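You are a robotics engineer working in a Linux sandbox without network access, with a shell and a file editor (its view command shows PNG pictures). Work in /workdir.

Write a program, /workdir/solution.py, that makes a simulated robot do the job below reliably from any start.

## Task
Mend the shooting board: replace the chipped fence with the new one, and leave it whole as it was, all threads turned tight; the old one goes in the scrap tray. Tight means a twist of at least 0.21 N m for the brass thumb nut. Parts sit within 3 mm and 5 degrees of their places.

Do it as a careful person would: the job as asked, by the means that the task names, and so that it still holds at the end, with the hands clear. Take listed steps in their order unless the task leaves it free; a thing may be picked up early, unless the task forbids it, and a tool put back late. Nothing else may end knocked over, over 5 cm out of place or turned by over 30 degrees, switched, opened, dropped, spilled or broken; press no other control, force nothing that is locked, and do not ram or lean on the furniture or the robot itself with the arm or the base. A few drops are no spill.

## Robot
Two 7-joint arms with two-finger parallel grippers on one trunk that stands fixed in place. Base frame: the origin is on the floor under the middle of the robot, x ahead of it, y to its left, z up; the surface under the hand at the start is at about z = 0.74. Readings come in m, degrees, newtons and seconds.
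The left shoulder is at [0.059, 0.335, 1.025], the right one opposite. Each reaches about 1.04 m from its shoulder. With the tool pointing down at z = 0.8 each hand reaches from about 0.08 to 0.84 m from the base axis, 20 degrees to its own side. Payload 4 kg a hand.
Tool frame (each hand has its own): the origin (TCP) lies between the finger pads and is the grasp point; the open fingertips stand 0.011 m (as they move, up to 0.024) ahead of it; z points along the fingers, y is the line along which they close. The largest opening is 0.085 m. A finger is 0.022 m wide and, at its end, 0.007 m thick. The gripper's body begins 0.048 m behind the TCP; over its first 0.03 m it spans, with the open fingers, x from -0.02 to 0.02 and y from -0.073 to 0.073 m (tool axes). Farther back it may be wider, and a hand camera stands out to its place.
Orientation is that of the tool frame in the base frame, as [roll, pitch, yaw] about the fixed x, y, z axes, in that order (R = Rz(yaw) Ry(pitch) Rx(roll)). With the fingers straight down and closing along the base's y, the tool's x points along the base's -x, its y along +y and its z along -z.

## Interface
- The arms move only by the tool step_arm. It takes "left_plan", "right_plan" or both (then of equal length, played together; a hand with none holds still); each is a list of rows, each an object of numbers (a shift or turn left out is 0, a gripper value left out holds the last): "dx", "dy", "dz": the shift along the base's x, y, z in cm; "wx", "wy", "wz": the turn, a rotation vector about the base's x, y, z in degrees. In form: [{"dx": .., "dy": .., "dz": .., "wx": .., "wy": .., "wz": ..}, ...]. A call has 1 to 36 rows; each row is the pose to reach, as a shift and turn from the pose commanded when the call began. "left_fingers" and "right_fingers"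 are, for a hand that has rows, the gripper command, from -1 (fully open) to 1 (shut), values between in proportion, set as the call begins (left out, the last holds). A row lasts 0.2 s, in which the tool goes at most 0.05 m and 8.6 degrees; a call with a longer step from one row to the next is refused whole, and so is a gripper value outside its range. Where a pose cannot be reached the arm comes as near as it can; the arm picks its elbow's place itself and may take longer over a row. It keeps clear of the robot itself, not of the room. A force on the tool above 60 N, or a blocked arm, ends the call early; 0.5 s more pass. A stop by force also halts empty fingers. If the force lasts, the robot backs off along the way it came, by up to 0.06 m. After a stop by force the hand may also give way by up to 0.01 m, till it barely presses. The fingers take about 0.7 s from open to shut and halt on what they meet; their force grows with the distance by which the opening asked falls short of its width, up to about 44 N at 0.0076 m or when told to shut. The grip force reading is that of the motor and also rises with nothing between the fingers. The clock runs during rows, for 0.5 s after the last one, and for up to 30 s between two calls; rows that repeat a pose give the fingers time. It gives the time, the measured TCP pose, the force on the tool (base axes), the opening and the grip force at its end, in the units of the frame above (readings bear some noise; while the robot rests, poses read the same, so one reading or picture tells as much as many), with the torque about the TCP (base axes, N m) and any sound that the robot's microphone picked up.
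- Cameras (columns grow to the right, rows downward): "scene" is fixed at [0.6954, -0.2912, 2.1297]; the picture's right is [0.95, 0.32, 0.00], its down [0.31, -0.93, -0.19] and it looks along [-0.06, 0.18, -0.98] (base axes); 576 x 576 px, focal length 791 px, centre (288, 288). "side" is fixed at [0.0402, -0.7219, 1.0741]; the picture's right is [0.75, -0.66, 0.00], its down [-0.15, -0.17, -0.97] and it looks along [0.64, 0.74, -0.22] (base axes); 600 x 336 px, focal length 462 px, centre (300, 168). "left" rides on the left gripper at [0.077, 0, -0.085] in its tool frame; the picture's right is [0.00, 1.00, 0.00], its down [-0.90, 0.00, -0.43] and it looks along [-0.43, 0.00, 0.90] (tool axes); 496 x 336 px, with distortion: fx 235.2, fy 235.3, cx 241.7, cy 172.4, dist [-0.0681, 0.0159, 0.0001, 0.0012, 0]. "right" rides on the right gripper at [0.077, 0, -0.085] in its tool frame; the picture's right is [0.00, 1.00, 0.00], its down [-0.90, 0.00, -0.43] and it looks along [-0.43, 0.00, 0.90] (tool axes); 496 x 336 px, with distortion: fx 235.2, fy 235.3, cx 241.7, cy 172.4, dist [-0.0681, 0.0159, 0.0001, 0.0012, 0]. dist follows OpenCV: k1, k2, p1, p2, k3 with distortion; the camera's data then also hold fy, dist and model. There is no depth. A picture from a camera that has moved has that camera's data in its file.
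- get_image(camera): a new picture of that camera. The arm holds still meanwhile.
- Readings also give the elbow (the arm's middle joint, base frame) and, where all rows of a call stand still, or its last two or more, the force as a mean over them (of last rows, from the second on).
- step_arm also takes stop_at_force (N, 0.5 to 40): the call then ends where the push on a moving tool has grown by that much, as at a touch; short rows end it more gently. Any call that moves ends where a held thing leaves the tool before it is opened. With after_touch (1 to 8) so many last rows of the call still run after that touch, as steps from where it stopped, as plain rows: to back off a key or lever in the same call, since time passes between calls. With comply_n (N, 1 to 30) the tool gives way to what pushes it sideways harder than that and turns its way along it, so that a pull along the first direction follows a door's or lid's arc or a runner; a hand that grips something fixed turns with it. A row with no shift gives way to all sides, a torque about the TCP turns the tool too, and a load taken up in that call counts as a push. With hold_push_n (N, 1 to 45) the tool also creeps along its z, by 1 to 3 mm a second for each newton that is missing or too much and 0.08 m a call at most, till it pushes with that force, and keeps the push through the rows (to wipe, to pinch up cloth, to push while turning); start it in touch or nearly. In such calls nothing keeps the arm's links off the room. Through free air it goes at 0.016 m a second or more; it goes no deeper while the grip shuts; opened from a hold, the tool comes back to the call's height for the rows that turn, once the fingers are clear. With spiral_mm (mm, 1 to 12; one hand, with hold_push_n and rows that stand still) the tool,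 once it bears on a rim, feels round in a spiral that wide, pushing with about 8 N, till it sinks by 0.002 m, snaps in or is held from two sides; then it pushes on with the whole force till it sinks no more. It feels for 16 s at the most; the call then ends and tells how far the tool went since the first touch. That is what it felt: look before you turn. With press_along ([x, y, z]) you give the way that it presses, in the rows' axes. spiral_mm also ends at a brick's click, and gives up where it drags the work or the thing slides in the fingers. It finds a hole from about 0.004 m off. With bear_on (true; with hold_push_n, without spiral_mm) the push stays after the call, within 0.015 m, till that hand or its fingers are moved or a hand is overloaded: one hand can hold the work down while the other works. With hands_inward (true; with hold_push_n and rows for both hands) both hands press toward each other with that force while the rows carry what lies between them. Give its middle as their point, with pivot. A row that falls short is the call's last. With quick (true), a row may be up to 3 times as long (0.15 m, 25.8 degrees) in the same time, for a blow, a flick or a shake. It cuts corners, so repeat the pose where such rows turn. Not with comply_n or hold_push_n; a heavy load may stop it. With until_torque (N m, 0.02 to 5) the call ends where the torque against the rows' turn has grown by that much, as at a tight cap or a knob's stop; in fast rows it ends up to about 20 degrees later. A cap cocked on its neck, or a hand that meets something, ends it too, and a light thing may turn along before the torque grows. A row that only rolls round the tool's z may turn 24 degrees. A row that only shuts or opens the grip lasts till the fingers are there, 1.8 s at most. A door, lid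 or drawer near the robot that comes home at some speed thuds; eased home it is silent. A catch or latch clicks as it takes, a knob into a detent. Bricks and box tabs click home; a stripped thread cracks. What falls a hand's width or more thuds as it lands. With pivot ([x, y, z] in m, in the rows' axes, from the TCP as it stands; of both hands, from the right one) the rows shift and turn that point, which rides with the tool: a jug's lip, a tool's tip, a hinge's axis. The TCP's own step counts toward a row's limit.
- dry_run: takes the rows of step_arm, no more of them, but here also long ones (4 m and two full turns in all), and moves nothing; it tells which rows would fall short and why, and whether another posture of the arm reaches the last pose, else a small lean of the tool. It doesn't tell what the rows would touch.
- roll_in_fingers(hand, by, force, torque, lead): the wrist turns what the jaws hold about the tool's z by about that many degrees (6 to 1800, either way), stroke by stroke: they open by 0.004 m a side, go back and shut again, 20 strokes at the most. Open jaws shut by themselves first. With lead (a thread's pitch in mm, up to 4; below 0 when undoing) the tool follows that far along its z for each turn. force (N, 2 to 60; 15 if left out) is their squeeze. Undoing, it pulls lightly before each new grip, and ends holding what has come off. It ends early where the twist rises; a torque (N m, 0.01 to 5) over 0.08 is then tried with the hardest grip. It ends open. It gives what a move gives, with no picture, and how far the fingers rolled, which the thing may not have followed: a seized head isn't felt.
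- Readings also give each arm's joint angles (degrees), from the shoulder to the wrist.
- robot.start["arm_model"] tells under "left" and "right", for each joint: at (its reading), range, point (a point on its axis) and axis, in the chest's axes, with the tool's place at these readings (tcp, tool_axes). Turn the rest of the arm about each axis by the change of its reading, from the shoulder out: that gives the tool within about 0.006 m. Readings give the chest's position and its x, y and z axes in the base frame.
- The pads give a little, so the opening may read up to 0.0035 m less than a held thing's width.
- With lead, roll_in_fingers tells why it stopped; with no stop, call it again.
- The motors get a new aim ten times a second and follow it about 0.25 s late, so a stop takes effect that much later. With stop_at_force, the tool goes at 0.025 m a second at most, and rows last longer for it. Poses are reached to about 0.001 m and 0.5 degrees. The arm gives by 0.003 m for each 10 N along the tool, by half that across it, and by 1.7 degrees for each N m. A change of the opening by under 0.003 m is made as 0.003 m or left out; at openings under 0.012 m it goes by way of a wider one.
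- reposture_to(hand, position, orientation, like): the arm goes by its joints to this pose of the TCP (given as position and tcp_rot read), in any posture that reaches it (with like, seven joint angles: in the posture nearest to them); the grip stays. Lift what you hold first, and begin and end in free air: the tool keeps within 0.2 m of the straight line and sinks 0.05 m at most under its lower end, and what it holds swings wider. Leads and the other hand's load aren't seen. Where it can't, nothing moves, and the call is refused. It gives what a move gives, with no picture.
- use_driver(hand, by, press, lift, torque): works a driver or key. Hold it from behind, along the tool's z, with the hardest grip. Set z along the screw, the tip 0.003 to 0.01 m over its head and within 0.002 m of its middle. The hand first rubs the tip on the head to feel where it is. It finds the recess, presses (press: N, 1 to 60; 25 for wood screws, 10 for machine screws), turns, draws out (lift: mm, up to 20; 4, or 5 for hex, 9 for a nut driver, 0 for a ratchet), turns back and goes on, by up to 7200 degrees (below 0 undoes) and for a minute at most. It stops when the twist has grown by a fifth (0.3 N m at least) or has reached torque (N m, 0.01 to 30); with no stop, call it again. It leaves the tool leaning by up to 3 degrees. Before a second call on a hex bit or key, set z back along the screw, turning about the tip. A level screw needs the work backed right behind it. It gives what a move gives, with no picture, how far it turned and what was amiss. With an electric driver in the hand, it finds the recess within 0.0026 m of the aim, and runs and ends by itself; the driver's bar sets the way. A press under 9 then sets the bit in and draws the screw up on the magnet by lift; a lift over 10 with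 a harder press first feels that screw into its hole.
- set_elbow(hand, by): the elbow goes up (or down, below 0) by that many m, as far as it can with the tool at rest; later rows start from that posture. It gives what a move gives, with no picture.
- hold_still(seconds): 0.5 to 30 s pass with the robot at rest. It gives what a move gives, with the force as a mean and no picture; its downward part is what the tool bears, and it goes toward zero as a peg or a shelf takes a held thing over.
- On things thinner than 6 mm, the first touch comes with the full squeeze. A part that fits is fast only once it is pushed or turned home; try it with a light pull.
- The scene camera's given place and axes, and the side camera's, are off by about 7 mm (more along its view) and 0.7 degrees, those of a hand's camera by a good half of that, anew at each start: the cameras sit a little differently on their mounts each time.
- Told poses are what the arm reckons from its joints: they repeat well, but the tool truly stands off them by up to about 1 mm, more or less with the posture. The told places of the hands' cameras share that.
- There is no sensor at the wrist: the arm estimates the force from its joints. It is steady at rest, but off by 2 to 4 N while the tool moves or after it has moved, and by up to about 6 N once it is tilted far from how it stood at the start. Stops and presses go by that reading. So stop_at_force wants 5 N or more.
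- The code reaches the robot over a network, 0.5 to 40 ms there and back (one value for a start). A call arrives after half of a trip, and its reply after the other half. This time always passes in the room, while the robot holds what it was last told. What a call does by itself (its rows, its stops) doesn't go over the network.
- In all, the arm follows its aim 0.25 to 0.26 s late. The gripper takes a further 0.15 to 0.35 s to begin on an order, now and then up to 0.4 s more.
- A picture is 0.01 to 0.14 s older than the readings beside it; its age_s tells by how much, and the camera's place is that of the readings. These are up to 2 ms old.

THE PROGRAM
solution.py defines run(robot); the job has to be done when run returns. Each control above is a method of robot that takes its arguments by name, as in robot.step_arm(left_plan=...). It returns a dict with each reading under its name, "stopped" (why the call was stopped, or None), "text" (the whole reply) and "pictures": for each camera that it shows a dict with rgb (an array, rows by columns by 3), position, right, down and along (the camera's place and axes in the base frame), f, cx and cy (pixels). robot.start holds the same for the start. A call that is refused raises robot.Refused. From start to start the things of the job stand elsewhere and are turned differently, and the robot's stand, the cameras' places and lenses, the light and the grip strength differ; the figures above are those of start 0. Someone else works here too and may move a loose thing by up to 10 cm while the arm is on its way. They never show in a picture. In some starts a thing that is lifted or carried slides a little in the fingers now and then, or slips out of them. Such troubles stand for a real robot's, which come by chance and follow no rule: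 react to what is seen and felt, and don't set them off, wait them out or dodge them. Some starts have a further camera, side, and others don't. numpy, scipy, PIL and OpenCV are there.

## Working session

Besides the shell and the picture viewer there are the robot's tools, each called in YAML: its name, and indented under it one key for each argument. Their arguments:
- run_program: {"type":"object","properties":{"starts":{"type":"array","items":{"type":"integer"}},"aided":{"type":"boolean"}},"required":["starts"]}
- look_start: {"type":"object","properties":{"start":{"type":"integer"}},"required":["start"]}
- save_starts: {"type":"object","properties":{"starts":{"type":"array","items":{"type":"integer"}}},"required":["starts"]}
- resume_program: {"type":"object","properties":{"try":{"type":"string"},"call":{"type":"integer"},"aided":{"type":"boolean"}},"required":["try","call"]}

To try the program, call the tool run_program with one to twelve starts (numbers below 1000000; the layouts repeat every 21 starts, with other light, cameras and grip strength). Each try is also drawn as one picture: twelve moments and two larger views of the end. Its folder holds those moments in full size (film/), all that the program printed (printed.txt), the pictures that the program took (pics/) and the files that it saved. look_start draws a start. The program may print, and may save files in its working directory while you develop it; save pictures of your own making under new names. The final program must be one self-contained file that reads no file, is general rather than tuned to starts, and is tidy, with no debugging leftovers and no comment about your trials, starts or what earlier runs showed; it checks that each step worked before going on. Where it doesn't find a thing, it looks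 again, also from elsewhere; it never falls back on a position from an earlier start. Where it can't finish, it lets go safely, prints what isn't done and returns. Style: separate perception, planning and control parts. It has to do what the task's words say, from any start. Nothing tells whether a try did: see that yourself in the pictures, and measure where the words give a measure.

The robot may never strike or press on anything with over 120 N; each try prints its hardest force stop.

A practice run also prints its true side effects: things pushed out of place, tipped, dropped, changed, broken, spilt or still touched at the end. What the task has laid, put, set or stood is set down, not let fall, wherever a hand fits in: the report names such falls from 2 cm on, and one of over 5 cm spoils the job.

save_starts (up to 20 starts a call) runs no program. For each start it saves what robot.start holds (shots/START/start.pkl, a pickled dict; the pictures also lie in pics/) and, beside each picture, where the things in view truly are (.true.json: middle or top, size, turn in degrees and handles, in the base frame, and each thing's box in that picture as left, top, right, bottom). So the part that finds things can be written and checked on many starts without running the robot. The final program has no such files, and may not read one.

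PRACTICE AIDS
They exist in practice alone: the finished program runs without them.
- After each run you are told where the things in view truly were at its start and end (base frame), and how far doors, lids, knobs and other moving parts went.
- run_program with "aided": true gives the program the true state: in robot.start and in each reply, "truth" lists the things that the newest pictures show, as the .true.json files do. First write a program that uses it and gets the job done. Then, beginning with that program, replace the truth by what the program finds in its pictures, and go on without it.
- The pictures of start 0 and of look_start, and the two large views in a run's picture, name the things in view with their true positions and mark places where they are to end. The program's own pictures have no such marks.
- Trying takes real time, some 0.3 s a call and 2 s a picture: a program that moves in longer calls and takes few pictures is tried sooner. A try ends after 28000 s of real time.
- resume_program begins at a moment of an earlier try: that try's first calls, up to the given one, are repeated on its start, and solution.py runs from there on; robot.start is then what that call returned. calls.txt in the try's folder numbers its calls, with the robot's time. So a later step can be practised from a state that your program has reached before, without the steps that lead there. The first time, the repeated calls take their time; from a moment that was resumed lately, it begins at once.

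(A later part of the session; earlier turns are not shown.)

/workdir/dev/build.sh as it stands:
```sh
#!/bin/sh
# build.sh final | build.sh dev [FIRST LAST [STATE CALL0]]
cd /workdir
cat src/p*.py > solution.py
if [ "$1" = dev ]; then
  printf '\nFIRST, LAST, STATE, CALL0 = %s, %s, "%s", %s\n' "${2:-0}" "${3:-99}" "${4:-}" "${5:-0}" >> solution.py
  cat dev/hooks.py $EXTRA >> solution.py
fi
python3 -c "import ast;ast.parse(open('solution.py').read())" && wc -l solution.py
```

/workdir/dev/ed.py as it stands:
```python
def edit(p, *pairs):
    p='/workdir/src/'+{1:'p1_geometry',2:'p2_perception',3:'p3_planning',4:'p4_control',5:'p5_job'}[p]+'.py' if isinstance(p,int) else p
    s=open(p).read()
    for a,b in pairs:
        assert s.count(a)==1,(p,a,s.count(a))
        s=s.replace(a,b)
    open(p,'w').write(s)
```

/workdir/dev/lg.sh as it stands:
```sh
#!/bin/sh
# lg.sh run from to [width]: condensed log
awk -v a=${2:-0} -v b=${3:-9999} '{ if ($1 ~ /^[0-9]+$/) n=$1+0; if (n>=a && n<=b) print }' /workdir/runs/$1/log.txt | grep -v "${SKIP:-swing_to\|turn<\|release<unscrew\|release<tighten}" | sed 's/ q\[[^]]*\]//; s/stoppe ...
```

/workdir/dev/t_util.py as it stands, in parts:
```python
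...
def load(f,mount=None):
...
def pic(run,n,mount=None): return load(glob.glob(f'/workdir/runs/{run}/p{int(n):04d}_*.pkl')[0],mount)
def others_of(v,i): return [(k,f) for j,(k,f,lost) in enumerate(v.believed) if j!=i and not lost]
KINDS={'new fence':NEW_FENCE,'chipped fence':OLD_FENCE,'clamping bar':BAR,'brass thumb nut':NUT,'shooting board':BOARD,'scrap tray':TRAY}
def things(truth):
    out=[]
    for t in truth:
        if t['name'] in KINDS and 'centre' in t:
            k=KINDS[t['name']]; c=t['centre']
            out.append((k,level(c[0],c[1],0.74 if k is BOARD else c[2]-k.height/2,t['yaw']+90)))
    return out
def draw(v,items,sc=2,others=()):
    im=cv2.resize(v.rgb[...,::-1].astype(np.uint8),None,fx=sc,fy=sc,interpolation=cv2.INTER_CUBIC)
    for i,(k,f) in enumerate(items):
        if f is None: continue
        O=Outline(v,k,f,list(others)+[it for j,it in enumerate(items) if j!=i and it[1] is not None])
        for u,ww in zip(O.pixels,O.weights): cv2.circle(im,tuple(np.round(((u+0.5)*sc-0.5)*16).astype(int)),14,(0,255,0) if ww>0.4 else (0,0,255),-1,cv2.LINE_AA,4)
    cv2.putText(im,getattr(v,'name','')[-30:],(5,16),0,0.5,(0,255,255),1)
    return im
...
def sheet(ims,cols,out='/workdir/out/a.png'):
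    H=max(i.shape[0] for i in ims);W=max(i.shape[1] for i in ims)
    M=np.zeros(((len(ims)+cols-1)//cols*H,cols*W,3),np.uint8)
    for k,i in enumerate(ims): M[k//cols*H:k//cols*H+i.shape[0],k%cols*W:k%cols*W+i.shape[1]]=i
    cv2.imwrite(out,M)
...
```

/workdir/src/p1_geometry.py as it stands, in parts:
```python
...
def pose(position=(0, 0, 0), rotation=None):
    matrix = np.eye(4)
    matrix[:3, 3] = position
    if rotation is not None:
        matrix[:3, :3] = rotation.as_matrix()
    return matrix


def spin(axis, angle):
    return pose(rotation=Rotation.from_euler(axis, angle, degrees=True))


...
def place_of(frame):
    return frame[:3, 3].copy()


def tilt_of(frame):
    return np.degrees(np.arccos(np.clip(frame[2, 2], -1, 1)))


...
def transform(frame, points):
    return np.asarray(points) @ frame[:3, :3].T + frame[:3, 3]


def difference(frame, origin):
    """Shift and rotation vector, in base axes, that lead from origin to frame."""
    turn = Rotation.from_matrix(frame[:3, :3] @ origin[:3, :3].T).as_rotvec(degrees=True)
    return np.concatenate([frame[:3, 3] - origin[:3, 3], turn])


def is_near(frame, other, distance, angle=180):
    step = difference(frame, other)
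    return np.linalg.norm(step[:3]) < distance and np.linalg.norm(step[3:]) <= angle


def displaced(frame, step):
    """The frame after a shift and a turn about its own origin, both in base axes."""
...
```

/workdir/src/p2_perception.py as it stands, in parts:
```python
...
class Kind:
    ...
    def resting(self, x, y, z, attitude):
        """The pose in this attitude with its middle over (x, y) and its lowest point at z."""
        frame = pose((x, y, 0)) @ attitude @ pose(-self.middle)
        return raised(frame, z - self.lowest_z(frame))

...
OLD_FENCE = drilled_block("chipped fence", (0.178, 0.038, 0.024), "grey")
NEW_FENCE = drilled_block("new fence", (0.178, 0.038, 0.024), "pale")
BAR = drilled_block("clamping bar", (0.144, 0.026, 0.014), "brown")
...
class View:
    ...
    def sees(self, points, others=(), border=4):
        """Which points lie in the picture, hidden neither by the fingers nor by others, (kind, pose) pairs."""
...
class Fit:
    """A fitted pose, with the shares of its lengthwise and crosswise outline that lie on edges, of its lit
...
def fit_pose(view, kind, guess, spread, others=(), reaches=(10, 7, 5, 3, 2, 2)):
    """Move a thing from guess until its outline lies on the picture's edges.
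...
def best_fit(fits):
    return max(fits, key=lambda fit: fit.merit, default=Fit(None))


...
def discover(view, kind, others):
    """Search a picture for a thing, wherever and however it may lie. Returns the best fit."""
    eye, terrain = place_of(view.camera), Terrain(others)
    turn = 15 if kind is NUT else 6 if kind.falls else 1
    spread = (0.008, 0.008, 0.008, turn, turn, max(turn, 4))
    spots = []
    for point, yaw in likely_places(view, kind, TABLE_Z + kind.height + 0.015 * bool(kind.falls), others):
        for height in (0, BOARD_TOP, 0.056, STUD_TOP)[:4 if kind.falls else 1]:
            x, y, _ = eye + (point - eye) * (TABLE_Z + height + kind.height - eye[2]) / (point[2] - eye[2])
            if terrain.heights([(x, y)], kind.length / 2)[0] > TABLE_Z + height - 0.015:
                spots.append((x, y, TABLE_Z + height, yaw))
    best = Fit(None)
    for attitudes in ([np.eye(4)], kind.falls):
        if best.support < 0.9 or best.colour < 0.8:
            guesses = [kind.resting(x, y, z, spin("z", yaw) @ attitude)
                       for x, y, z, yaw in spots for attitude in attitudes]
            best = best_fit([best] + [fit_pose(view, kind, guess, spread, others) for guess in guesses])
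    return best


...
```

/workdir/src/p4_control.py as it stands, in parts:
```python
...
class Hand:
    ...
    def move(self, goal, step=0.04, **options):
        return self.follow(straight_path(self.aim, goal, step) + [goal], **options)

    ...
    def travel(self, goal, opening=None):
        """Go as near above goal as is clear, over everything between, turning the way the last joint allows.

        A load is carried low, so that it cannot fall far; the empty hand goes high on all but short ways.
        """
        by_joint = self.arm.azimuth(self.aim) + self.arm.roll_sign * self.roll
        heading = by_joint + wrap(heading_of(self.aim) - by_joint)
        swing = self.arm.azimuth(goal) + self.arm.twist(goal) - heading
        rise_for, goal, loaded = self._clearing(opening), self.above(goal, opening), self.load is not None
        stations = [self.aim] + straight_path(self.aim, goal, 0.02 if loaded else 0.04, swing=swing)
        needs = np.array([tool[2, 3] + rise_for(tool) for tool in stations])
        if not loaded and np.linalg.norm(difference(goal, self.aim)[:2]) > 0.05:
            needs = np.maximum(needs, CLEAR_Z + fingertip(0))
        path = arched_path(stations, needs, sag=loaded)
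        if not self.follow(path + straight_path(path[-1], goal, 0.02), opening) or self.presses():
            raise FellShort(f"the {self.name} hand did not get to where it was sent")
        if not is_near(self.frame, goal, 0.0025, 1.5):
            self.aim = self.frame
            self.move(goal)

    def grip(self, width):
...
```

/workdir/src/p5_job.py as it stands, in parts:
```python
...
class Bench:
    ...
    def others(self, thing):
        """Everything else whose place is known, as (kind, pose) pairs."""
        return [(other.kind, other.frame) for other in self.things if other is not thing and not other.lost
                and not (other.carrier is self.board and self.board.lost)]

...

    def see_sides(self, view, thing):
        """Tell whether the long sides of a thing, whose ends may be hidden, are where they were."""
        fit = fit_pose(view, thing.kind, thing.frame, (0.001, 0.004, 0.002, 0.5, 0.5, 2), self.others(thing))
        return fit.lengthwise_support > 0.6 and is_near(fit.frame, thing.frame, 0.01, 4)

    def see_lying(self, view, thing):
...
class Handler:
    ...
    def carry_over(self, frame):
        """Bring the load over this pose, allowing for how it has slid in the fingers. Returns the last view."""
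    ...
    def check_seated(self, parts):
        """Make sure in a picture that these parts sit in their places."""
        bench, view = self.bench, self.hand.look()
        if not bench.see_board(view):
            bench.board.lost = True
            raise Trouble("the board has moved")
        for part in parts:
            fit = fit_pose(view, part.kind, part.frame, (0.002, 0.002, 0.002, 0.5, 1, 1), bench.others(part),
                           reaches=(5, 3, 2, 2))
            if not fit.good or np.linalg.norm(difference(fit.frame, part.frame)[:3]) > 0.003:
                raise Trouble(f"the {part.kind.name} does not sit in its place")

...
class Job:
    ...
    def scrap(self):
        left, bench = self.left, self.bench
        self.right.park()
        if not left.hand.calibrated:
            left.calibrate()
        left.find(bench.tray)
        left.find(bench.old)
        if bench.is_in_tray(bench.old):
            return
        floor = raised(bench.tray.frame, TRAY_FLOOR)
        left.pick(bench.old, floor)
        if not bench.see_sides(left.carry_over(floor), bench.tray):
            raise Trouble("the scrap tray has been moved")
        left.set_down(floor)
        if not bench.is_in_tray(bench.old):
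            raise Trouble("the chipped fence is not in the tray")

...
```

```bash
cd /workdir && SKIP="ease_down\|swing_to" dev/lg.sh 018_start0 300 450 260 | sed 's/tray\[[^ ]* *//; s/board\[[^ ]* *//; s/chi\[[^ ]* *//; s/<fit_nut//; s/set_fingers<//' | cut -c1-150 | head -130; grep -n "" runs/018_start0/printed.txt | tail -3; ls runs/018_start0
```

```text
 300 544s r release<start_thread n1 p[715.6,-80.9,845.2] h-49 e[-0.1,0.6,0.0,0.3,0.2,0.2] F[0.6,-0.4,-0.9] Tz0.02 o40.0/0  
 303 554s r turn<tighten n20 p[716.9,-82.3,844.2] h-59 e[0.5,-0.3,-0.7,0.0,0.1,0.4] F[0.3,-2.6,-0.9] Tz-0.09 o28.7/44  
 304 555s r release<tighten n1 p[716.6,-82.1,845.1] h-59 e[-0.1,0.1,0.2,0.0,0.1,0.4] F[-1.0,-0.3,0.2] Tz-0.03 o40.0/0  
 307 564s r turn<tighten n20 p[716.7,-81.9,845.1] h-59 e[-0.0,0.3,0.8,0.2,0.2,0.4] F[-0.3,0.0,-1.3] Tz-0.11 o29.6/44  
 308 566s r release<tighten n1 p[716.8,-81.9,845.2] h-59 e[0.1,0.1,0.9,0.2,0.2,0.4] F[-0.4,-0.2,-0.9] Tz-0.13 o40.9/0  
 311 575s r turn<tighten n20 p[716.2,-81.4,844.1] h-59 e[-0.5,0.6,0.3,0.2,0.1,0.2] F[0.7,-0.9,-1.6] Tz0.11 o29.9/44  
 312 576s r release<tighten n1 p[716.2,-81.4,844.0] h-59 e[-0.2,0.2,0.2,0.1,0.2,0.1] F[-0.5,-1.7,-1.6] Tz0.13 o40.9/0  
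 315 586s r turn<tighten n20 p[717.2,-82.4,843.2] h-59 e[0.8,-0.8,-0.0,-0.0,-0.1,0.0] F[3.2,-1.2,0.1] Tz0.02 o29.3/44  
 316 587s r release<tighten n1 p[715.7,-82.0,843.3] h-59 e[-1.2,0.1,0.1,-0.0,-0.1,0.4] F[-0.3,-0.5,-1.0] Tz-0.25 o40.0/0  
 319 597s r turn<tighten n20 p[716.6,-81.5,842.8] h-59 e[-0.3,0.6,0.2,0.3,0.2,0.2] F[0.2,1.5,-0.6] Tz0.12 o29.6/44  
 320 598s r release<tighten n1 p[716.6,-82.2,842.5] h-59 e[-0.1,-0.5,-0.1,0.3,0.2,0.2] F[-0.8,1.1,-1.0] Tz-0.17 o40.9/0  
 323 608s r turn<tighten n20 p[717.0,-82.5,841.7] h-59 e[0.3,-0.8,-0.4,0.3,0.1,0.4] F[2.9,-1.1,-0.6] Tz0.2 o29.9/44  
 324 609s r release<tighten n1 p[716.5,-81.7,841.6] h-59 e[-0.4,0.5,-0.5,0.3,0.2,0.3] F[-0.2,-0.9,-0.5] Tz-0.05 o40.9/0  
 327 618s r turn<tighten n20 p[716.7,-82.1,841.2] h-59 e[-0.2,0.1,-0.3,0.3,0.1,0.3] F[0.7,-0.2,-1.4] Tz-0.02 o29.3/44  
 328 620s r release<tighten n1 p[716.7,-82.2,841.3] h-59 e[-0.1,-0.1,-0.2,0.3,0.1,0.3] F[-0.2,-0.9,-1.2] Tz0.04 o40.0/0  
 331 629s r turn<tighten n20 p[716.8,-82.4,840.2] h-59 e[0.0,-0.3,-0.8,0.3,0.1,0.3] F[3.5,1.3,-0.5] Tz0.12 o29.6/44  
 332 630s r release<tighten n1 p[716.9,-82.4,840.2] h-59 e[0.1,-0.1,-0.8,0.3,0.2,0.3] F[0.5,-0.4,-1.0] Tz0.0 o40.9/0  
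 335 640s r turn<tighten n20 p[716.9,-81.7,839.8] h-59 e[0.1,0.6,-0.6,0.1,0.2,0.2] F[-0.9,-0.1,-1.2] Tz0.06 o29.9/44  
 336 641s r release<tighten n1 p[716.9,-81.7,839.8] h-59 e[0.0,0.2,-0.6,0.0,0.1,0.2] F[-0.9,-1.3,-1.3] Tz-0.01 o40.9/0  
 339 650s r turn<tighten n20 p[716.8,-82.4,839.6] h-59 e[-0.1,-0.5,-0.3,0.1,-0.0,0.2] F[0.9,-2.8,-1.6] Tz0.19 o29.3/44  
 340 652s r release<tighten n1 p[716.6,-81.6,839.2] h-59 e[-0.2,0.6,-0.7,0.1,-0.0,0.2] F[-0.7,-0.5,-0.9] Tz-0.19 o40.3/0  
 343 661s r turn<tighten n20 p[716.9,-82.5,838.3] h-59 e[0.1,-0.3,-1.0,0.4,-0.0,0.3] F[2.2,-1.4,-1.7] Tz0.1 o29.6/44  
 344 663s r release<tighten n1 p[715.8,-82.4,838.8] h-59 e[-1.1,-0.0,-0.5,0.4,-0.0,0.3] F[-0.3,-0.6,-0.3] Tz-0.06 o40.3/0  
 347 672s r turn<tighten n18 p[716.3,-83.0,838.1] h-43 e[0.3,0.1,-0.7,-0.1,-0.1,-0.0] F[3.4,-1.2,-1.3] Tz0.11 o29.9/44  
 348 672s r turn<tighten n1 p[716.5,-82.9,838.1] h-47 e[0.1,-0.1,-0.7,0.1,-0.1,0.3] F[3.9,-0.6,-1.7] Tz0.1 o29.9/44  
 349 673s r turn<tighten n1 p[716.7,-82.7,838.1] h-51 e[0.1,-0.0,-0.7,-0.0,-0.1,0.4] F[4.0,-1.0,-1.8] Tz0.05 o29.9/44  
 350 674s r turn<tighten n1 p[716.6,-82.6,838.0] h-55 e[-0.2,-0.1,-0.8,0.1,-0.0,0.2] F[2.2,-2.1,-0.5] Tz0.0 o29.9/44  
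 351 674s r turn<tighten n1 p[716.8,-82.4,838.0] h-59 e[-0.3,-0.1,-0.8,0.0,-0.1,0.3] F[3.1,-1.5,-0.7] Tz-0.09 o29.9/44  
 352 676s r release<tighten n1 p[716.7,-82.4,837.8] h-59 e[-0.4,-0.1,-1.0,0.0,-0.1,0.3] F[-0.4,-0.9,-2.3] Tz0.01 o40.9/0  
 355 685s r turn<tighten n18 p[716.1,-83.3,837.9] h-43 e[-0.1,-0.3,-0.4,0.2,0.1,0.3] F[3.6,-0.2,-1.1] Tz0.12 o29.3/44  
 356 686s r turn<tighten n1 p[716.3,-83.1,837.9] h-47 e[-0.0,-0.1,-0.3,0.1,0.1,0.2] F[3.4,-0.8,-0.7] Tz-0.08 o29.3/44  
 357 686s r turn<tighten n1 p[716.5,-83.0,837.9] h-51 e[-0.1,-0.2,-0.3,0.1,0.1,0.3] F[4.1,0.0,-1.5] Tz0.15 o29.3/44  
 358 687s r turn<tighten n1 p[716.8,-82.6,837.9] h-55 e[0.0,0.0,-0.3,0.0,0.1,0.5] F[4.1,-1.1,-1.5] Tz0.02 o29.3/44  
 359 688s r turn<tighten n1 p[717.0,-82.5,837.9] h-59 e[-0.0,-0.0,-0.3,0.0,0.1,0.3] F[5.0,-0.6,0.0] Tz-0.02 o29.3/44  
 360 689s r release<tighten n1 p[717.0,-82.5,837.8] h-59 e[-0.0,-0.0,-0.4,-0.0,0.2,0.2] F[0.3,-1.6,0.3] Tz-0.09 o40.3/0  
 363 696s r turn<tighten n18 p[717.3,-88.5,837.2] h60 e[0.2,1.1,-1.0,-0.2,0.1,0.2] F[-0.4,1.8,0.4] Tz-0.4 o29.3/44  STOP7 the torque grew by the amoun
 364 697s r turn<tighten n1 p[717.3,-88.1,837.2] h58 e[0.5,1.4,-1.0,-0.2,-0.1,1.8] F[-0.1,0.5,0.0] Tz0.15 o29.3/43  
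 365 698s r turn<tighten n1 p[717.4,-87.6,837.2] h54 e[0.8,1.7,-1.0,-0.0,-0.2,1.8] F[0.2,-0.1,1.3] Tz0.57 o29.3/44  
 366 698s r turn<tighten n1 p[717.4,-87.3,837.0] h50 e[1.0,1.8,-1.2,0.1,-0.1,1.7] F[1.4,1.8,0.7] Tz0.32 o29.6/44  
 367 699s r turn<tighten n1 p[717.3,-87.2,836.7] h45 e[1.2,1.7,-1.5,0.2,-0.2,1.6] F[2.3,1.6,0.1] Tz0.26 o29.9/44  
 368 700s r release<tighten n1 p[716.3,-87.6,837.6] h45 e[0.2,1.3,-0.6,0.1,-0.1,1.0] F[-0.8,0.4,0.1] Tz-0.09 o40.9/0  
 369 702s r move<back_off n4 p[709.2,-94.8,876.2] h45 e[0.5,1.3,-0.6,0.1,-0.1,1.0] F[-0.7,0.6,-0.2] Tz-0.08 o40.9/0  
==== screw on and tighten the near nut at call 369 t=702 real=373
 370 703s r travel<find<pick n5 p[629.5,-14.5,853.9] h30 e[0.2,1.6,-0.8,0.0,0.1,1.0] F[-0.3,1.0,1.2] Tz-0.01 o55.7/0  
 371 PIC right new[669,-86,784]/-90/0 bar[671,-86,803]/-90/0 nut[630,-15,780]/45/0 nut[720,-86,818]/42/0 
       fit see_lying nut s0.98 c1.00/0.00 m[629.8,-15.5,781.8] y26.1 t0 d[0.4,0.6,1.2,-0.0,0.0,0.0]
 372 704s r travel<reach_down<take n2 p[629.8,-14.4,830.9] h30 e[0.5,1.4,-1.0,0.0,0.1,0.9] F[-0.6,0.4,1.0] Tz-0.05 o47.6/0  
 373 706s r move<reach_down<take n8 p[629.6,-14.2,797.5] h30 e[0.3,1.6,-1.0,0.0,0.1,0.9] F[-1.0,1.4,-0.6] Tz0.04 o47.6/0  
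 374 708s r grip<take n1 p[629.7,-14.2,797.7] h30 e[0.4,1.6,-0.8,0.1,0.0,0.9] F[-0.9,1.0,-0.6] Tz0.02 o28.7/44  
 375 709s r move<lift<take n5 p[629.8,-14.1,816.1] h30 e[0.1,0.1,-0.5,0.1,0.0,0.9] F[-0.5,-0.3,-1.1] Tz-0.11 o28.7/44  
 376 PIC right new[669,-86,784]/-90/0 bar[671,-86,803]/-90/0 nut[630,-14,799]/45/1 nut[720,-86,818]/42/0 
       fit see_load nut s0.99 c1.00/0.00 m[629.3,-15.4,799.6] y29.2 t0 d[0.5,-0.7,0.5,-0.1,0.2,0.0]
 377 712s r travel<slide_on<start_thread n9 p[620.0,-85.0,865.1] h25 e[0.2,-0.2,-0.9,-0.0,0.0,1.1] F[-0.8,-0.3,-1.7] Tz-0.06 o28.7/43  
 378 PIC right new[669,-86,784]/-90/0 bar[671,-86,803]/-90/0 nut[620,-85,848]/39/1 nut[720,-86,818]/42/0 
       fit see_load nut s1.00 c1.00/0.00 m[619.6,-85.7,848.9] y24.1 t0 d[0.2,0.5,0.3,-0.1,0.2,-0.0]
       fit see_board board s0.97 c1.00/0.00 m[639.6,-16.3,756.6] y-0.1 t0 d[0.5,-0.4,0.6,-0.0,0.0,-0.1]
 379 713s r move<line_up<slide_on n4 p[619.6,-86.2,850.3] h24 e[0.0,-0.9,-0.9,0.1,0.1,1.2] F[-0.2,0.0,0.0] Tz-0.12 o28.7/44  
 380 PIC right new[669,-86,784]/-90/0 bar[671,-86,803]/-90/0 nut[620,-86,833]/39/1 nut[720,-86,818]/42/0 
       fit see_load nut s1.00 c1.00/0.00 m[618.9,-86.9,834.4] y23.1 t0 d[-0.3,-0.0,0.3,0.0,0.1,-0.0]
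       fit see_board board s0.97 c1.00/0.00 m[639.3,-16.2,756.6] y-0.1 t0 d[-0.3,0.1,0.6,-0.0,0.0,0.0]
 381 714s r move<line_up<slide_on n2 p[620.2,-84.4,850.2] h24 e[0.4,0.1,-0.7,0.2,0.2,0.8] F[-1.2,0.6,-0.7] Tz0.06 o28.7/44  
 382 PIC right new[669,-86,784]/-90/0 bar[671,-86,803]/-90/0 nut[620,-85,833]/38/1 nut[720,-86,818]/42/0 
       fit see_load nut s0.99 c1.00/0.00 m[620.0,-85.2,834.4] y22.6 t0 d[0.4,-0.1,0.1,0.0,0.0,-0.0]
       fit see_board board s0.97 c1.00/0.00 m[639.5,-16.1,756.7] y-0.1 t0 d[0.2,0.1,0.7,-0.1,0.0,-0.0]
 383 715s r move<line_up<slide_on n2 p[619.4,-85.8,850.1] h24 e[0.2,-0.5,-0.7,0.3,0.4,0.9] F[-0.9,0.7,-0.1] Tz-0.1 o28.7/44  
 384 PIC right new[669,-86,784]/-90/0 bar[671,-86,803]/-90/0 nut[620,-86,833]/39/1 nut[720,-86,818]/42/0 
       fit see_load nut s0.99 c1.00/0.00 m[619.4,-86.5,834.4] y23.1 t0 d[0.2,0.1,0.1,0.0,0.0,-0.0]
       fit see_board board s0.98 c1.00/0.00 m[639.6,-16.2,756.7] y-0.1 t0 d[0.1,-0.1,0.7,-0.1,0.0,-0.0]
 385 716s r move<line_up<slide_on n2 p[619.3,-85.3,849.8] h24 e[-0.0,-0.4,-0.9,0.0,0.3,1.0] F[-1.8,0.3,0.2] Tz0.08 o28.7/44  
 386 PIC right new[669,-86,784]/-90/0 bar[671,-86,803]/-90/0 nut[620,-85,833]/39/1 nut[720,-86,818]/42/0 
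       fit see_load nut s0.96 c1.00/0.00 m[619.1,-85.9,834.3] y23.0 t0 d[-0.2,0.2,0.1,0.0,0.0,-0.0]
       fit see_board board s0.97 c1.00/0.00 m[639.3,-16.2,756.7] y-0.1 t0 d[-0.3,0.1,0.7,-0.1,0.0,0.0]
 394 722s r move<start_thread n2 p[619.2,-85.2,843.2] h24 e[-0.1,-0.3,1.0,0.0,0.3,1.0] F[-2.0,0.0,3.9] Tz0.12 o28.7/44  
 395 725s r start_thread<<lambda> n9 p[619.1,-85.8,843.0] h-46 e[-1.0,-0.0,1.0,0.1,0.0,1.1] F[-5.2,0.0,3.9] Tz0.12 o28.7/44  
 396 726s r move<comes_up<start_thread n4 p[619.1,-85.8,843.0] h-46 e[-1.0,-0.0,-4.0,0.1,0.0,1.1] F[-3.9,2.0,-5.0] Tz0.1 o28.7/44  
 397 727s r move<comes_up<start_thread n2 p[619.1,-85.8,843.0] h-46 e[-1.0,-0.0,1.0,0.1,0.0,1.1] F[-6.3,0.6,2.5] Tz0.11 o28.7/44  
 398 729s r release<start_thread n1 p[619.2,-85.9,843.2] h-46 e[-0.9,-0.1,1.2,0.1,-0.1,1.1] F[-1.3,0.7,-0.4] Tz0.12 o40.9/0  
 401 740s r turn<tighten n30 p[618.6,-85.1,842.2] h265 e[-0.6,1.0,-1.2,0.2,-0.0,1.0] F[-1.5,2.8,-0.1] Tz-0.03 o29.6/44  
 402 741s r release<tighten n1 p[619.3,-86.4,842.8] h265 e[0.5,-0.9,-0.6,0.2,-0.1,1.0] F[-2.2,0.8,-0.6] Tz-0.08 o40.3/0  
 405 754s r turn<tighten n30 p[618.4,-85.0,841.2] h265 e[-0.4,0.5,-1.4,0.4,-0.0,0.8] F[-2.8,2.6,-0.3] Tz-0.12 o29.6/44  
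 406 755s r release<tighten n1 p[619.1,-86.7,841.9] h265 e[0.5,-1.5,-0.7,-0.1,-0.2,0.7] F[-1.1,0.6,-0.7] Tz0.05 o40.3/0  
 409 767s r turn<tighten n30 p[618.7,-85.0,840.2] h265 e[0.1,0.2,-1.6,0.1,-0.0,0.7] F[-1.8,5.1,-0.9] Tz-0.01 o29.6/44  
 410 768s r release<tighten n1 p[619.7,-86.4,841.3] h265 e[1.0,-1.3,-0.5,0.1,-0.0,0.7] F[-0.4,-0.7,0.0] Tz0.05 o40.3/0  
 413 781s r turn<tighten n30 p[618.5,-85.2,839.8] h265 e[-0.2,-0.1,-1.1,0.3,-0.0,1.0] F[-1.3,3.8,-0.9] Tz-0.02 o29.6/44  
 414 782s r release<tighten n1 p[619.2,-86.8,839.9] h265 e[0.6,-1.6,-1.0,0.1,-0.1,0.8] F[-0.3,0.9,-1.0] Tz-0.11 o40.3/0  
 417 794s r turn<tighten n30 p[618.8,-85.2,839.1] h265 e[0.2,-0.0,-1.0,0.2,-0.1,0.7] F[-1.6,2.3,-0.1] Tz0.07 o29.6/44  
 418 796s r release<tighten n1 p[619.4,-87.0,839.2] h265 e[0.7,-1.8,-0.9,0.2,-0.1,0.7] F[-1.2,0.4,0.3] Tz-0.32 o40.3/0  
 421 808s r turn<tighten n30 p[618.5,-85.4,838.3] h265 e[-0.2,-0.2,-1.0,0.3,-0.1,0.7] F[-0.1,3.3,-0.2] Tz-0.01 o29.6/44  
 422 809s r release<tighten n1 p[619.1,-86.9,838.7] h265 e[0.5,-1.6,-0.6,0.1,-0.2,0.9] F[-0.7,-0.1,-1.2] Tz-0.14 o40.3/0  
 425 821s r turn<tighten n30 p[618.6,-85.5,837.3] h265 e[0.0,-0.2,-1.1,0.4,-0.1,0.6] F[-1.3,2.0,0.1] Tz-0.14 o29.6/44  
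 426 822s r release<tighten n1 p[619.0,-86.5,837.5] h265 e[0.4,-1.1,-0.9,0.2,-0.1,0.7] F[-0.6,0.0,-0.9] Tz-0.03 o40.3/0  
 429 835s r turn<tighten n28 p[618.6,-85.5,836.8] h-79 e[0.0,-0.1,-0.9,0.3,-0.1,0.7] F[-0.3,3.2,-1.4] Tz0.07 o29.6/44  
 430 835s r turn<tighten n1 p[618.7,-85.5,836.8] h-83 e[0.1,-0.0,-0.9,0.4,-0.2,0.9] F[-0.9,3.4,0.1] Tz0.0 o29.6/43  
 431 836s r turn<tighten n1 p[618.7,-85.5,836.7] h-87 e[0.1,-0.0,-0.9,0.3,-0.2,0.9] F[-1.8,3.4,-1.1] Tz-0.16 o29.6/44  
 432 837s r turn<tighten n1 p[618.7,-85.5,836.7] h269 e[0.1,-0.0,-0.9,0.3,-0.1,0.7] F[-0.5,2.8,-0.1] Tz0.03 o29.6/44  
 433 838s r turn<tighten n1 p[618.7,-85.5,836.6] h265 e[0.1,-0.0,-1.0,0.1,-0.1,0.9] F[-1.3,2.6,-0.4] Tz-0.01 o29.6/44  
 434 839s r release<tighten n1 p[619.0,-86.5,836.7] h265 e[0.4,-1.0,-0.9,0.1,-0.1,0.9] F[-1.6,0.1,-1.6] Tz-0.12 o40.3/0  
 437 852s r turn<tighten n28 p[619.2,-85.8,835.9] h-50 e[0.6,-0.3,-1.2,0.2,-0.1,-0.2] F[-0.7,0.0,0.0] Tz-0.27 o28.7/44  STOP25 the torque grew by the 
 438 852s r turn<tighten n1 p[619.3,-85.9,835.8] h-53 e[0.7,-0.4,-1.3,0.1,-0.0,0.6] F[-1.0,0.6,-0.1] Tz0.38 o28.7/44  
 439 853s r turn<tighten n1 p[619.3,-85.9,835.8] h-57 e[0.7,-0.4,-1.3,0.1,-0.0,0.8] F[-0.1,-0.1,0.4] Tz0.34 o29.3/44  
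 440 854s r turn<tighten n1 p[619.2,-85.8,835.8] h-61 e[0.6,-0.3,-1.3,0.1,-0.0,1.0] F[-0.8,-1.1,1.3] Tz0.51 o29.3/44  
 441 855s r release<tighten n1 p[619.2,-85.8,835.8] h-62 e[0.6,-0.3,-1.3,0.1,-0.0,0.0] F[-0.5,0.6,1.2] Tz0.16 o40.0/0  
 442 856s r move<back_off n4 p[618.6,-86.0,876.2] h-62 e[0.0,-0.5,-0.9,0.0,-0.1,0.0] F[-2.4,0.4,-1.6] Tz0.02 o40.0/0  
==== check the mended board at call 442 t=856 real=599
 443 859s r travel<find<inspect n9 p[668.4,-85.8,873.4] h-0 e[-0.2,-0.2,-1.3,0.4,0.2,-0.0] F[-1.4,0.4,-1.4] Tz0.0 o51.9/0  
 444 PIC right new[669,-86,784]/-90/0 bar[670,-86,803]/-90/0 nut[620,-85,818]/17/0 nut[720,-86,818]/42/0 
       fit see_board board s0.99 c1.00/0.00 m[639.4,-16.5,756.5] y-0.1 t0 d[0.7,-0.9,0.5,-0.1,0.0,-0.1]
 445 860s r travel<inspect<wrapped n2 p[669.0,-86.7,908.2] h-0 e[-0.2,-0.3,-1.4,0.4,0.1,0.0] F[-1.1,0.1,0.2] Tz-0.04 o84.7/0  
 446 PIC right new[669,-86,784]/-90/0 bar[670,-86,803]/-90/0 nut[620,-85,818]/17/0 nut[720,-86,818]/42/0 
       fit see_board board s0.98 c1.00/0.00 m[639.4,-16.5,756.4] y-0.1 t0 d[0.0,-0.1,0.4,-0.1,0.0,0.0]
       fit check_seated clamping bar s0.58 c1.00/0.00 m[670.0,-86.3,804.7] y0.1 t0 d[0.8,0.2,1.1,0.0,0.0,0.3]
!!!! Trouble('the clamping bar does not sit in its place')
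==== check the mended board at call 446 t=860 real=603
 447 862s r travel<find<inspect n2 p[669.2,-86.8,873.2] h-0 e[-0.1,-0.3,-1.4,0.4,0.2,0.0] F[-2.0,-0.1,0.3] Tz-0.17 o51.9/0  
 448 PIC right new[669,-86,784]/-90/0 bar[670,-86,803]/-90/0 nut[620,-85,818]/17/0 nut[720,-86,818]/42/0 
       fit see_board board s0.98 c0.99/0.00 m[639.6,-16.2,756.5] y-0.2 t0 d[0.2,0.3,0.5,-0.1,0.0,-0.0]
 449 863s r travel<inspect<wrapped n2 p[669.2,-86.2,908.7] h-0 e[-0.3,0.0,-0.9,0.4,0.1,0.1] F[-1.0,0.2,0.1] Tz0.08 o84.7/0  
 450 PIC right new[669,-86,784]/-90/0 bar[670,-86,803]/-90/0 nut[620,-85,818]/17/0 nut[720,-86,818]/42/0 
       fit see_board board s0.98 c1.00/0.00 m[639.4,-16.1,756.6] y-0.2 t0 d[-0.2,0.1,0.6,-0.1,0.0,-0.0]
       fit check_seated clamping bar s0.58 c1.00/0.00 m[669.9,-86.0,805.2] y0.1 t0 d[0.7,0.2,1.5,0.0,-0.1,0.3]
!!!! Trouble('the clamping bar does not sit in its place')
==== check the mended board at call 450 t=863 real=606
10:Trouble: the clamping bar does not sit in its place.
11:Not done: check the mended board.
12:sim 883.5 calls 476 real 627
calls.txt
film
film.png
log.txt
p0182_left.pkl
p0184_left.pkl
p0186_left.pkl
p0190_left.pkl
p0193_right.pkl
p0198_right.pkl
p0200_right.pkl
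p0202_right.pkl
p0242_right.pkl
p0245_right.pkl
p0250_right.pkl
p0252_right.pkl
p0254_right.pkl
p0278_right.pkl
p0280_right.pkl
p0285_right.pkl
p0287_right.pkl
p0289_right.pkl
p0371_right.pkl
p0376_right.pkl
p0378_right.pkl
p0380_right.pkl
p0382_right.pkl
p0384_right.pkl
p0386_right.pkl
p0444_right.pkl
p0446_right.pkl
p0448_right.pkl
p0450_right.pkl
p0452_right.pkl
p0454_right.pkl
p0456_right.pkl
p0458_right.pkl
p0460_right.pkl
p0462_right.pkl
p0464_right.pkl
p0466_right.pkl
p0468_right.pkl
p0470_right.pkl
p0472_right.pkl
p0474_right.pkl
pics
printed.txt
solution.py
state0190.pkl
state0242.pkl
state0278.pkl
state0369.pkl
state0442.pkl
state0446.pkl
state0450.pkl
state0454.pkl
state0458.pkl
state0462.pkl
state0466.pkl
state0470.pkl
state0474.pkl
state0475.pkl
```

```bash
cd /workdir && cat > dev/t8.py <<'EOF'
exec(open('dev/t_util.py').read())
ims=[]
for n in (446,245,278):
    v=pic('018_start0',n)
    oth=others_of(v,4)
    F=fit_pose(v,BAR,v.believed[4][1],(0.002,0.002,0.002,.5,1,1),oth,reaches=(5,3,2,2))
    print(F.support,F.lengthwise_support)
    im=draw(v,[(BAR,F.frame)],4,oth)
    ims.append(im[:1100,700:1300])
sheet(ims,3)
EOF
python3 dev/t8.py
```

```text
0.5833333333333331 0.9830508474576272
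0.8423037367158039 1.0
0.7724867724867726 0.9895833333333334
```

View /workdir/out/a.png

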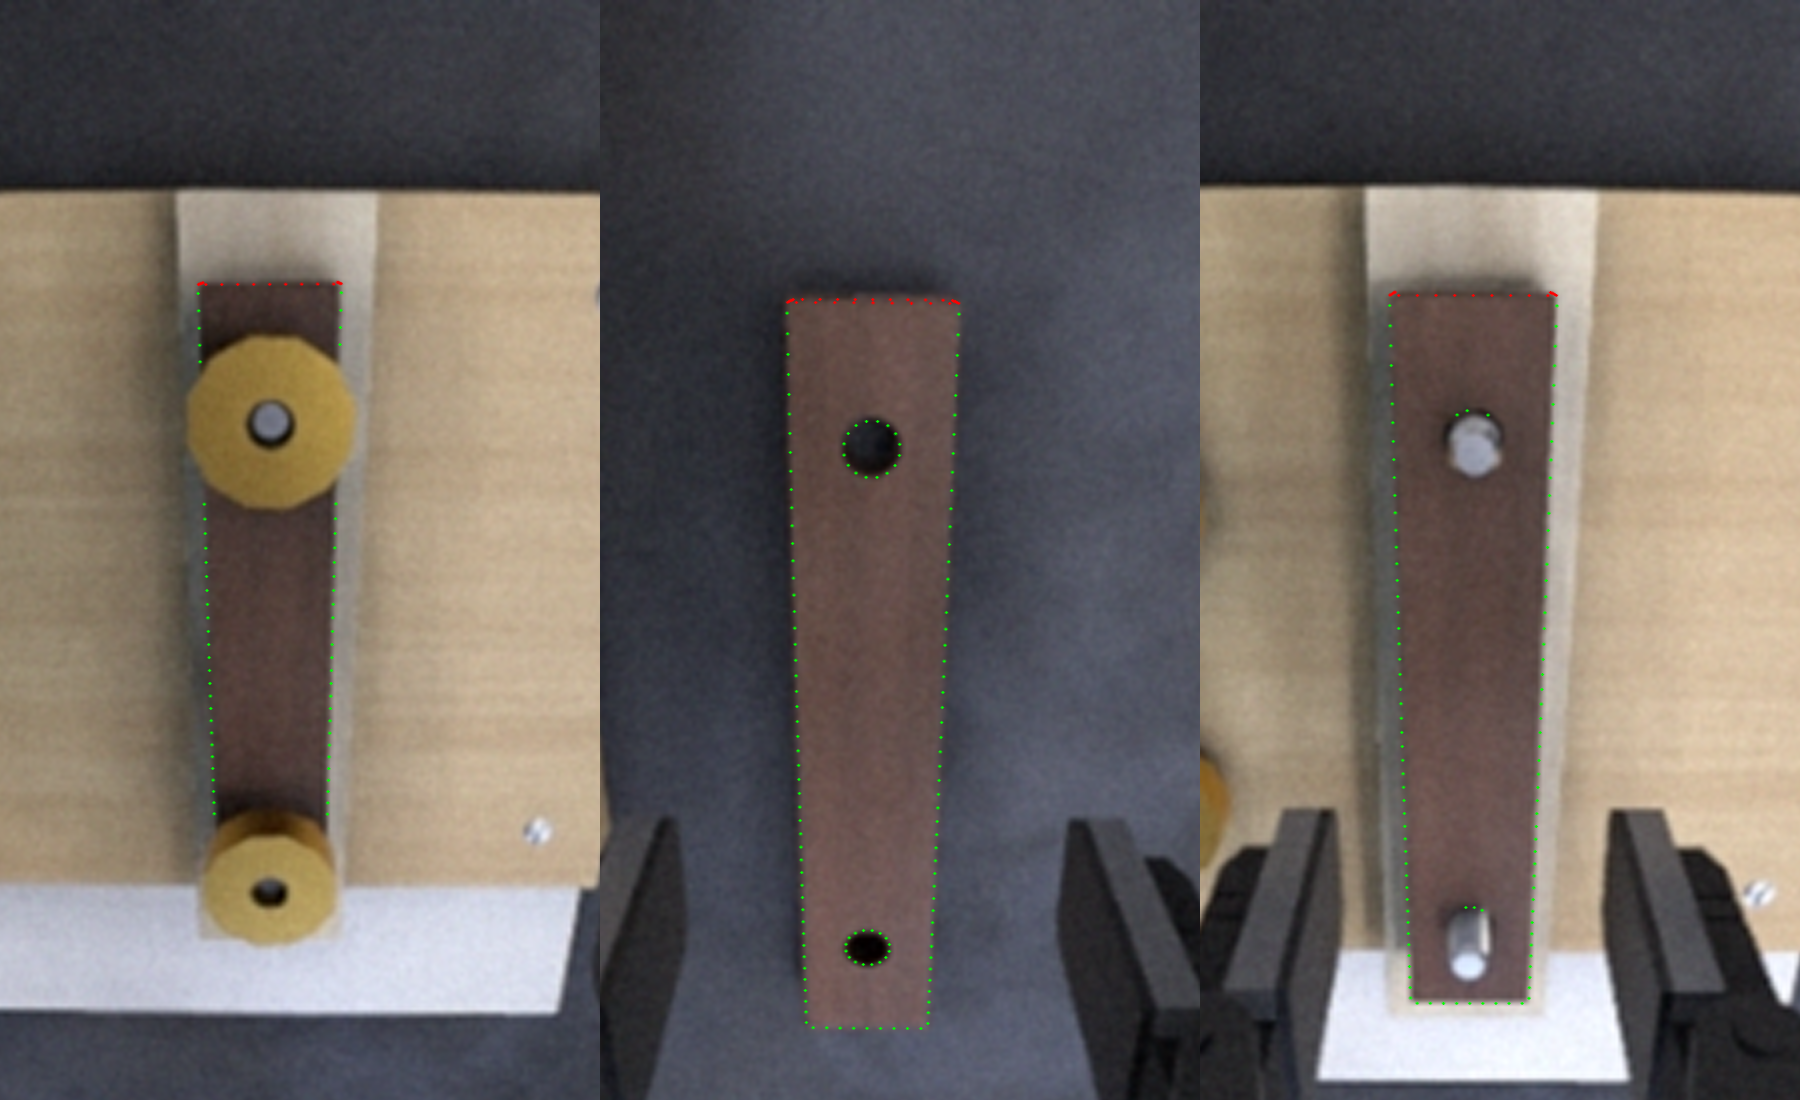

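```bash
cd /workdir && python3 - <<'EOF'
exec(open('dev/ed.py').read())
edit(5,
('''            fit = fit_pose(view, part.kind, part.frame, (0.002, 0.002, 0.002, 0.5, 1, 1), bench.others(part),
                           reaches=(5, 3, 2, 2))
            if not fit.good or np.linalg.norm(difference(fit.frame, part.frame)[:3]) > 0.003:
''','''            if not bench.is_seen_in_place(view, part, 0.003):
'''),
('''    def see_sides(self, view, thing):
        """Tell whether the long sides of a thing, whose ends may be hidden, are where they were."""
        fit = fit_pose(view, thing.kind, thing.frame, (0.001, 0.004, 0.002, 0.5, 0.5, 2), self.others(thing))
        return fit.lengthwise_support > 0.6 and is_near(fit.frame, thing.frame, 0.01, 4)
''','''    def is_seen_in_place(self, view, thing, slack):
        """Whether a thing, whose ends may be hidden, is where it is believed to be."""
        fit = fit_pose(view, thing.kind, thing.frame, (0.001, slack, 0.002, 0.5, 1, 1), self.others(thing),
                       reaches=(7, 5, 3, 2, 2))
        return fit.lengthwise_support > 0.65 and fit.colour > 0.5 and is_near(fit.frame, thing.frame, slack, 4)
'''),
('bench.see_sides(left.carry_over(floor), bench.tray)','bench.is_seen_in_place(left.carry_over(floor), bench.tray, 0.008)'))
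edit(4,
('''        if not is_near(self.frame, goal, 0.0025, 1.5):
            self.aim = self.frame
            self.move(goal)
''','''        self.aim = displaced(goal, difference(self.frame, goal) * (0.5 if is_near(self.frame, goal, 0.003, 2) else 1))
'''),
('''        A load is carried low, so that it cannot fall far; the empty hand goes high on all but short ways.
''','''        A load is carried low, so that it cannot fall far; the empty hand goes high on all but short ways.
        In the free air at the end, aim is set right by the measured pose.
'''))
EOF
cat > dev/t12.py <<'EOF'
exec(open('dev/t_util.py').read())
import collections
names=sys.argv[1].split(',')
files=[f for r in sys.argv[2:] for f in sorted(glob.glob(f'runs/{r}/p0*.pkl'))]
step=max(1,len(files)//int(os.environ.get('N',60)))
stat=collections.Counter()
for f in files[::step]:
    try: v=load(f)
    except Exception as e: 
        d=pickle.load(open(f,'rb')); pickle.dump(d[:2],open('/tmp/x.pkl','wb')); v=load('/tmp/x.pkl')
    tr=[t for t in v.truth if 'centre' in t and t['name'] in KINDS]
    if any(t['tilt']>2 for t in tr): continue
    T=things(v.truth)
    if v.tool is not None and v.opening<0.04 and v.opening>0.02 and any(np.linalg.norm(fr[:3,3]-transform(v.tool,(0,0,.02)))<0.03 for k,fr in T): continue
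    for i,(k,fr) in enumerate(T):
        if not any(n in k.name for n in names): continue
        oth=[t for j,t in enumerate(T) if j!=i]
        if k.falls and fr[2,3]>0.775: continue
        if k is OLD_FENCE and any(kk is BAR and ff[2,3]>0.79 for kk,ff in T): continue
        if k is NEW_FENCE and any(kk is BAR and ff[2,3]>0.79 and abs(ff[1,3]-fr[1,3])<.01 for kk,ff in T): continue
        if v.sees(transform(fr,k.shape.points),oth).mean()<0.85: continue
        t=time.time(); F=discover(v,k,oth); dt=time.time()-t
        R=fit_pose(v,k,fr,(.005,.005,.004,.6,.6,2),oth)
        dist=np.linalg.norm(place_of(v.camera)-fr[:3,3])
        if F.frame is None: err=999;tl=0
        else: err=np.linalg.norm((transform(F.frame,k.middle)-transform(R.frame,k.middle))[:2])*1e3; tl=tilt_of(F.frame)
        ok=F.support>0.68 and F.colour>0.65 and F.spill<0.5 and err<(3 if dist<0.25 else 8)
        stat[k.name,ok]+=1
        if not ok or F.support<R.support-0.1: print(f[5:],k.name,f'd{dist:.2f} s{F.support:.2f} c{F.colour:.2f}/{F.spill:.2f} err{err:.1f} t{tl:.0f} | ref s{R.support:.2f} c{R.colour:.2f}/{R.spill:.2f} {dt:.1f}s',flush=True)
print(stat)
EOF
ls runs | tr '\n' ' '; N=70 timeout 560 python3 dev/t12.py bar,fence '01[0-8]*'
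```

```text
003_start3 004_start0 005_start0 006_start3 007_start3 008_start3 009_start3 010_start3 011_start1 011_start10 012_start1 012_start11 012_start13 012_start2 012_start4 012_start5 012_start6 012_start7 012_start8 012_start9 013_start0 014_start0 015_start0 016_start0 017_start0 018_start0 013_start0/p0148_right.pkl clamping bar d0.19 s0.49 c0.99/0.09 err7.0 t3 | ref s0.90 c0.99/0.00 2.8s
018_start0/p0245_right.pkl clamping bar d0.18 s0.54 c0.99/0.09 err3.9 t2 | ref s0.84 c0.99/0.00 2.9s
Counter({('clamping bar', np.True_): 21, ('new fence', np.True_): 11, ('clamping bar', np.False_): 2})
```

```bash
cd /workdir && python3 - <<'EOF'
exec(open('dev/ed.py').read())
edit(2,
('''    best = Fit(None)
    for attitudes in ([np.eye(4)], kind.falls):
        if best.support < 0.9 or best.colour < 0.8:
            guesses = [kind.resting(x, y, z, spin("z", yaw) @ attitude)
                       for x, y, z, yaw in spots for attitude in attitudes]
            best = best_fit([best] + [fit_pose(view, kind, guess, spread, others) for guess in guesses])
    return best
''','''    fits = []
    for attitudes in ([np.eye(4)], kind.falls):
        guesses = [kind.resting(x, y, z, spin("z", yaw) @ attitude) for x, y, z, yaw in spots for attitude in attitudes]
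        trials = [(fit_pose(view, kind, guess, spread, others), guess) for guess in guesses]
        trials.sort(key=lambda trial: -trial[0].lengthwise_support)
        fits += [fit for fit, _ in trials]
        fits += [fit_pose(view, kind, guess @ pose((share * kind.length, 0, 0)), spread, others)
                 for _, guess in trials[:3] for share in (-0.08, -0.04, 0.04, 0.08)]
        if best_fit(fits).support > 0.9 and best_fit(fits).colour > 0.8:
            break
    return best_fit(fits)
'''))
EOF
N=200 timeout 570 python3 dev/t12.py bar,fence,tray,nut '01[0-8]*'
```

```text
013_start0/p0163_left.pkl scrap tray d0.33 s0.50 c0.91/0.00 err19.5 t0 | ref s0.95 c0.99/0.00 0.6s
013_start0/p0175_left.pkl thumb nut d0.55 s0.97 c1.00/0.00 err24.0 t5 | ref s0.98 c1.00/0.00 0.7s
013_start0/p0187_left.pkl thumb nut d0.54 s0.98 c1.00/0.00 err22.5 t5 | ref s0.98 c1.00/0.00 0.9s
013_start0/p0199_left.pkl thumb nut d0.54 s0.98 c1.00/0.00 err24.3 t6 | ref s0.99 c1.00/0.00 0.9s
013_start0/p0211_left.pkl thumb nut d0.54 s0.94 c1.00/0.00 err24.8 t6 | ref s0.98 c1.00/0.00 0.7s
013_start0/p0223_left.pkl thumb nut d0.54 s0.95 c1.00/0.00 err24.5 t6 | ref s0.98 c1.00/0.00 0.8s
013_start0/p0235_left.pkl thumb nut d0.55 s0.97 c1.00/0.00 err24.7 t6 | ref s0.98 c1.00/0.00 0.6s
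013_start0/p0247_left.pkl thumb nut d0.55 s0.96 c1.00/0.00 err25.7 t6 | ref s0.97 c1.00/0.00 0.7s
013_start0/p0259_left.pkl thumb nut d0.55 s0.95 c1.00/0.00 err23.7 t6 | ref s0.98 c1.00/0.00 0.8s
014_start0/p0219_left.pkl thumb nut d0.55 s0.94 c1.00/0.00 err23.7 t6 | ref s0.99 c1.00/0.00 0.9s
014_start0/p0239_left.pkl thumb nut d0.55 s0.96 c1.00/0.00 err24.3 t6 | ref s0.99 c1.00/0.00 0.9s
014_start0/p0250_left.pkl scrap tray d0.25 s0.64 c0.89/0.11 err6.4 t0 | ref s0.95 c0.80/0.00 0.6s
014_start0/p0270_left.pkl thumb nut d0.55 s0.95 c1.00/0.00 err23.2 t5 | ref s0.98 c1.00/0.00 1.1s
015_start0/p0163_left.pkl scrap tray d0.33 s0.52 c0.91/0.00 err18.9 t1 | ref s0.94 c0.99/0.00 0.6s
Counter({('clamping bar', np.True_): 43, ('scrap tray', np.True_): 41, ('new fence', np.True_): 21, ('thumb nut', np.False_): 11, ('scrap tray', np.False_): 3, ('thumb nut', np.True_): 1})
```

```bash
cd /workdir && dev/build.sh dev 0 99
```

```text
1701 solution.py
```

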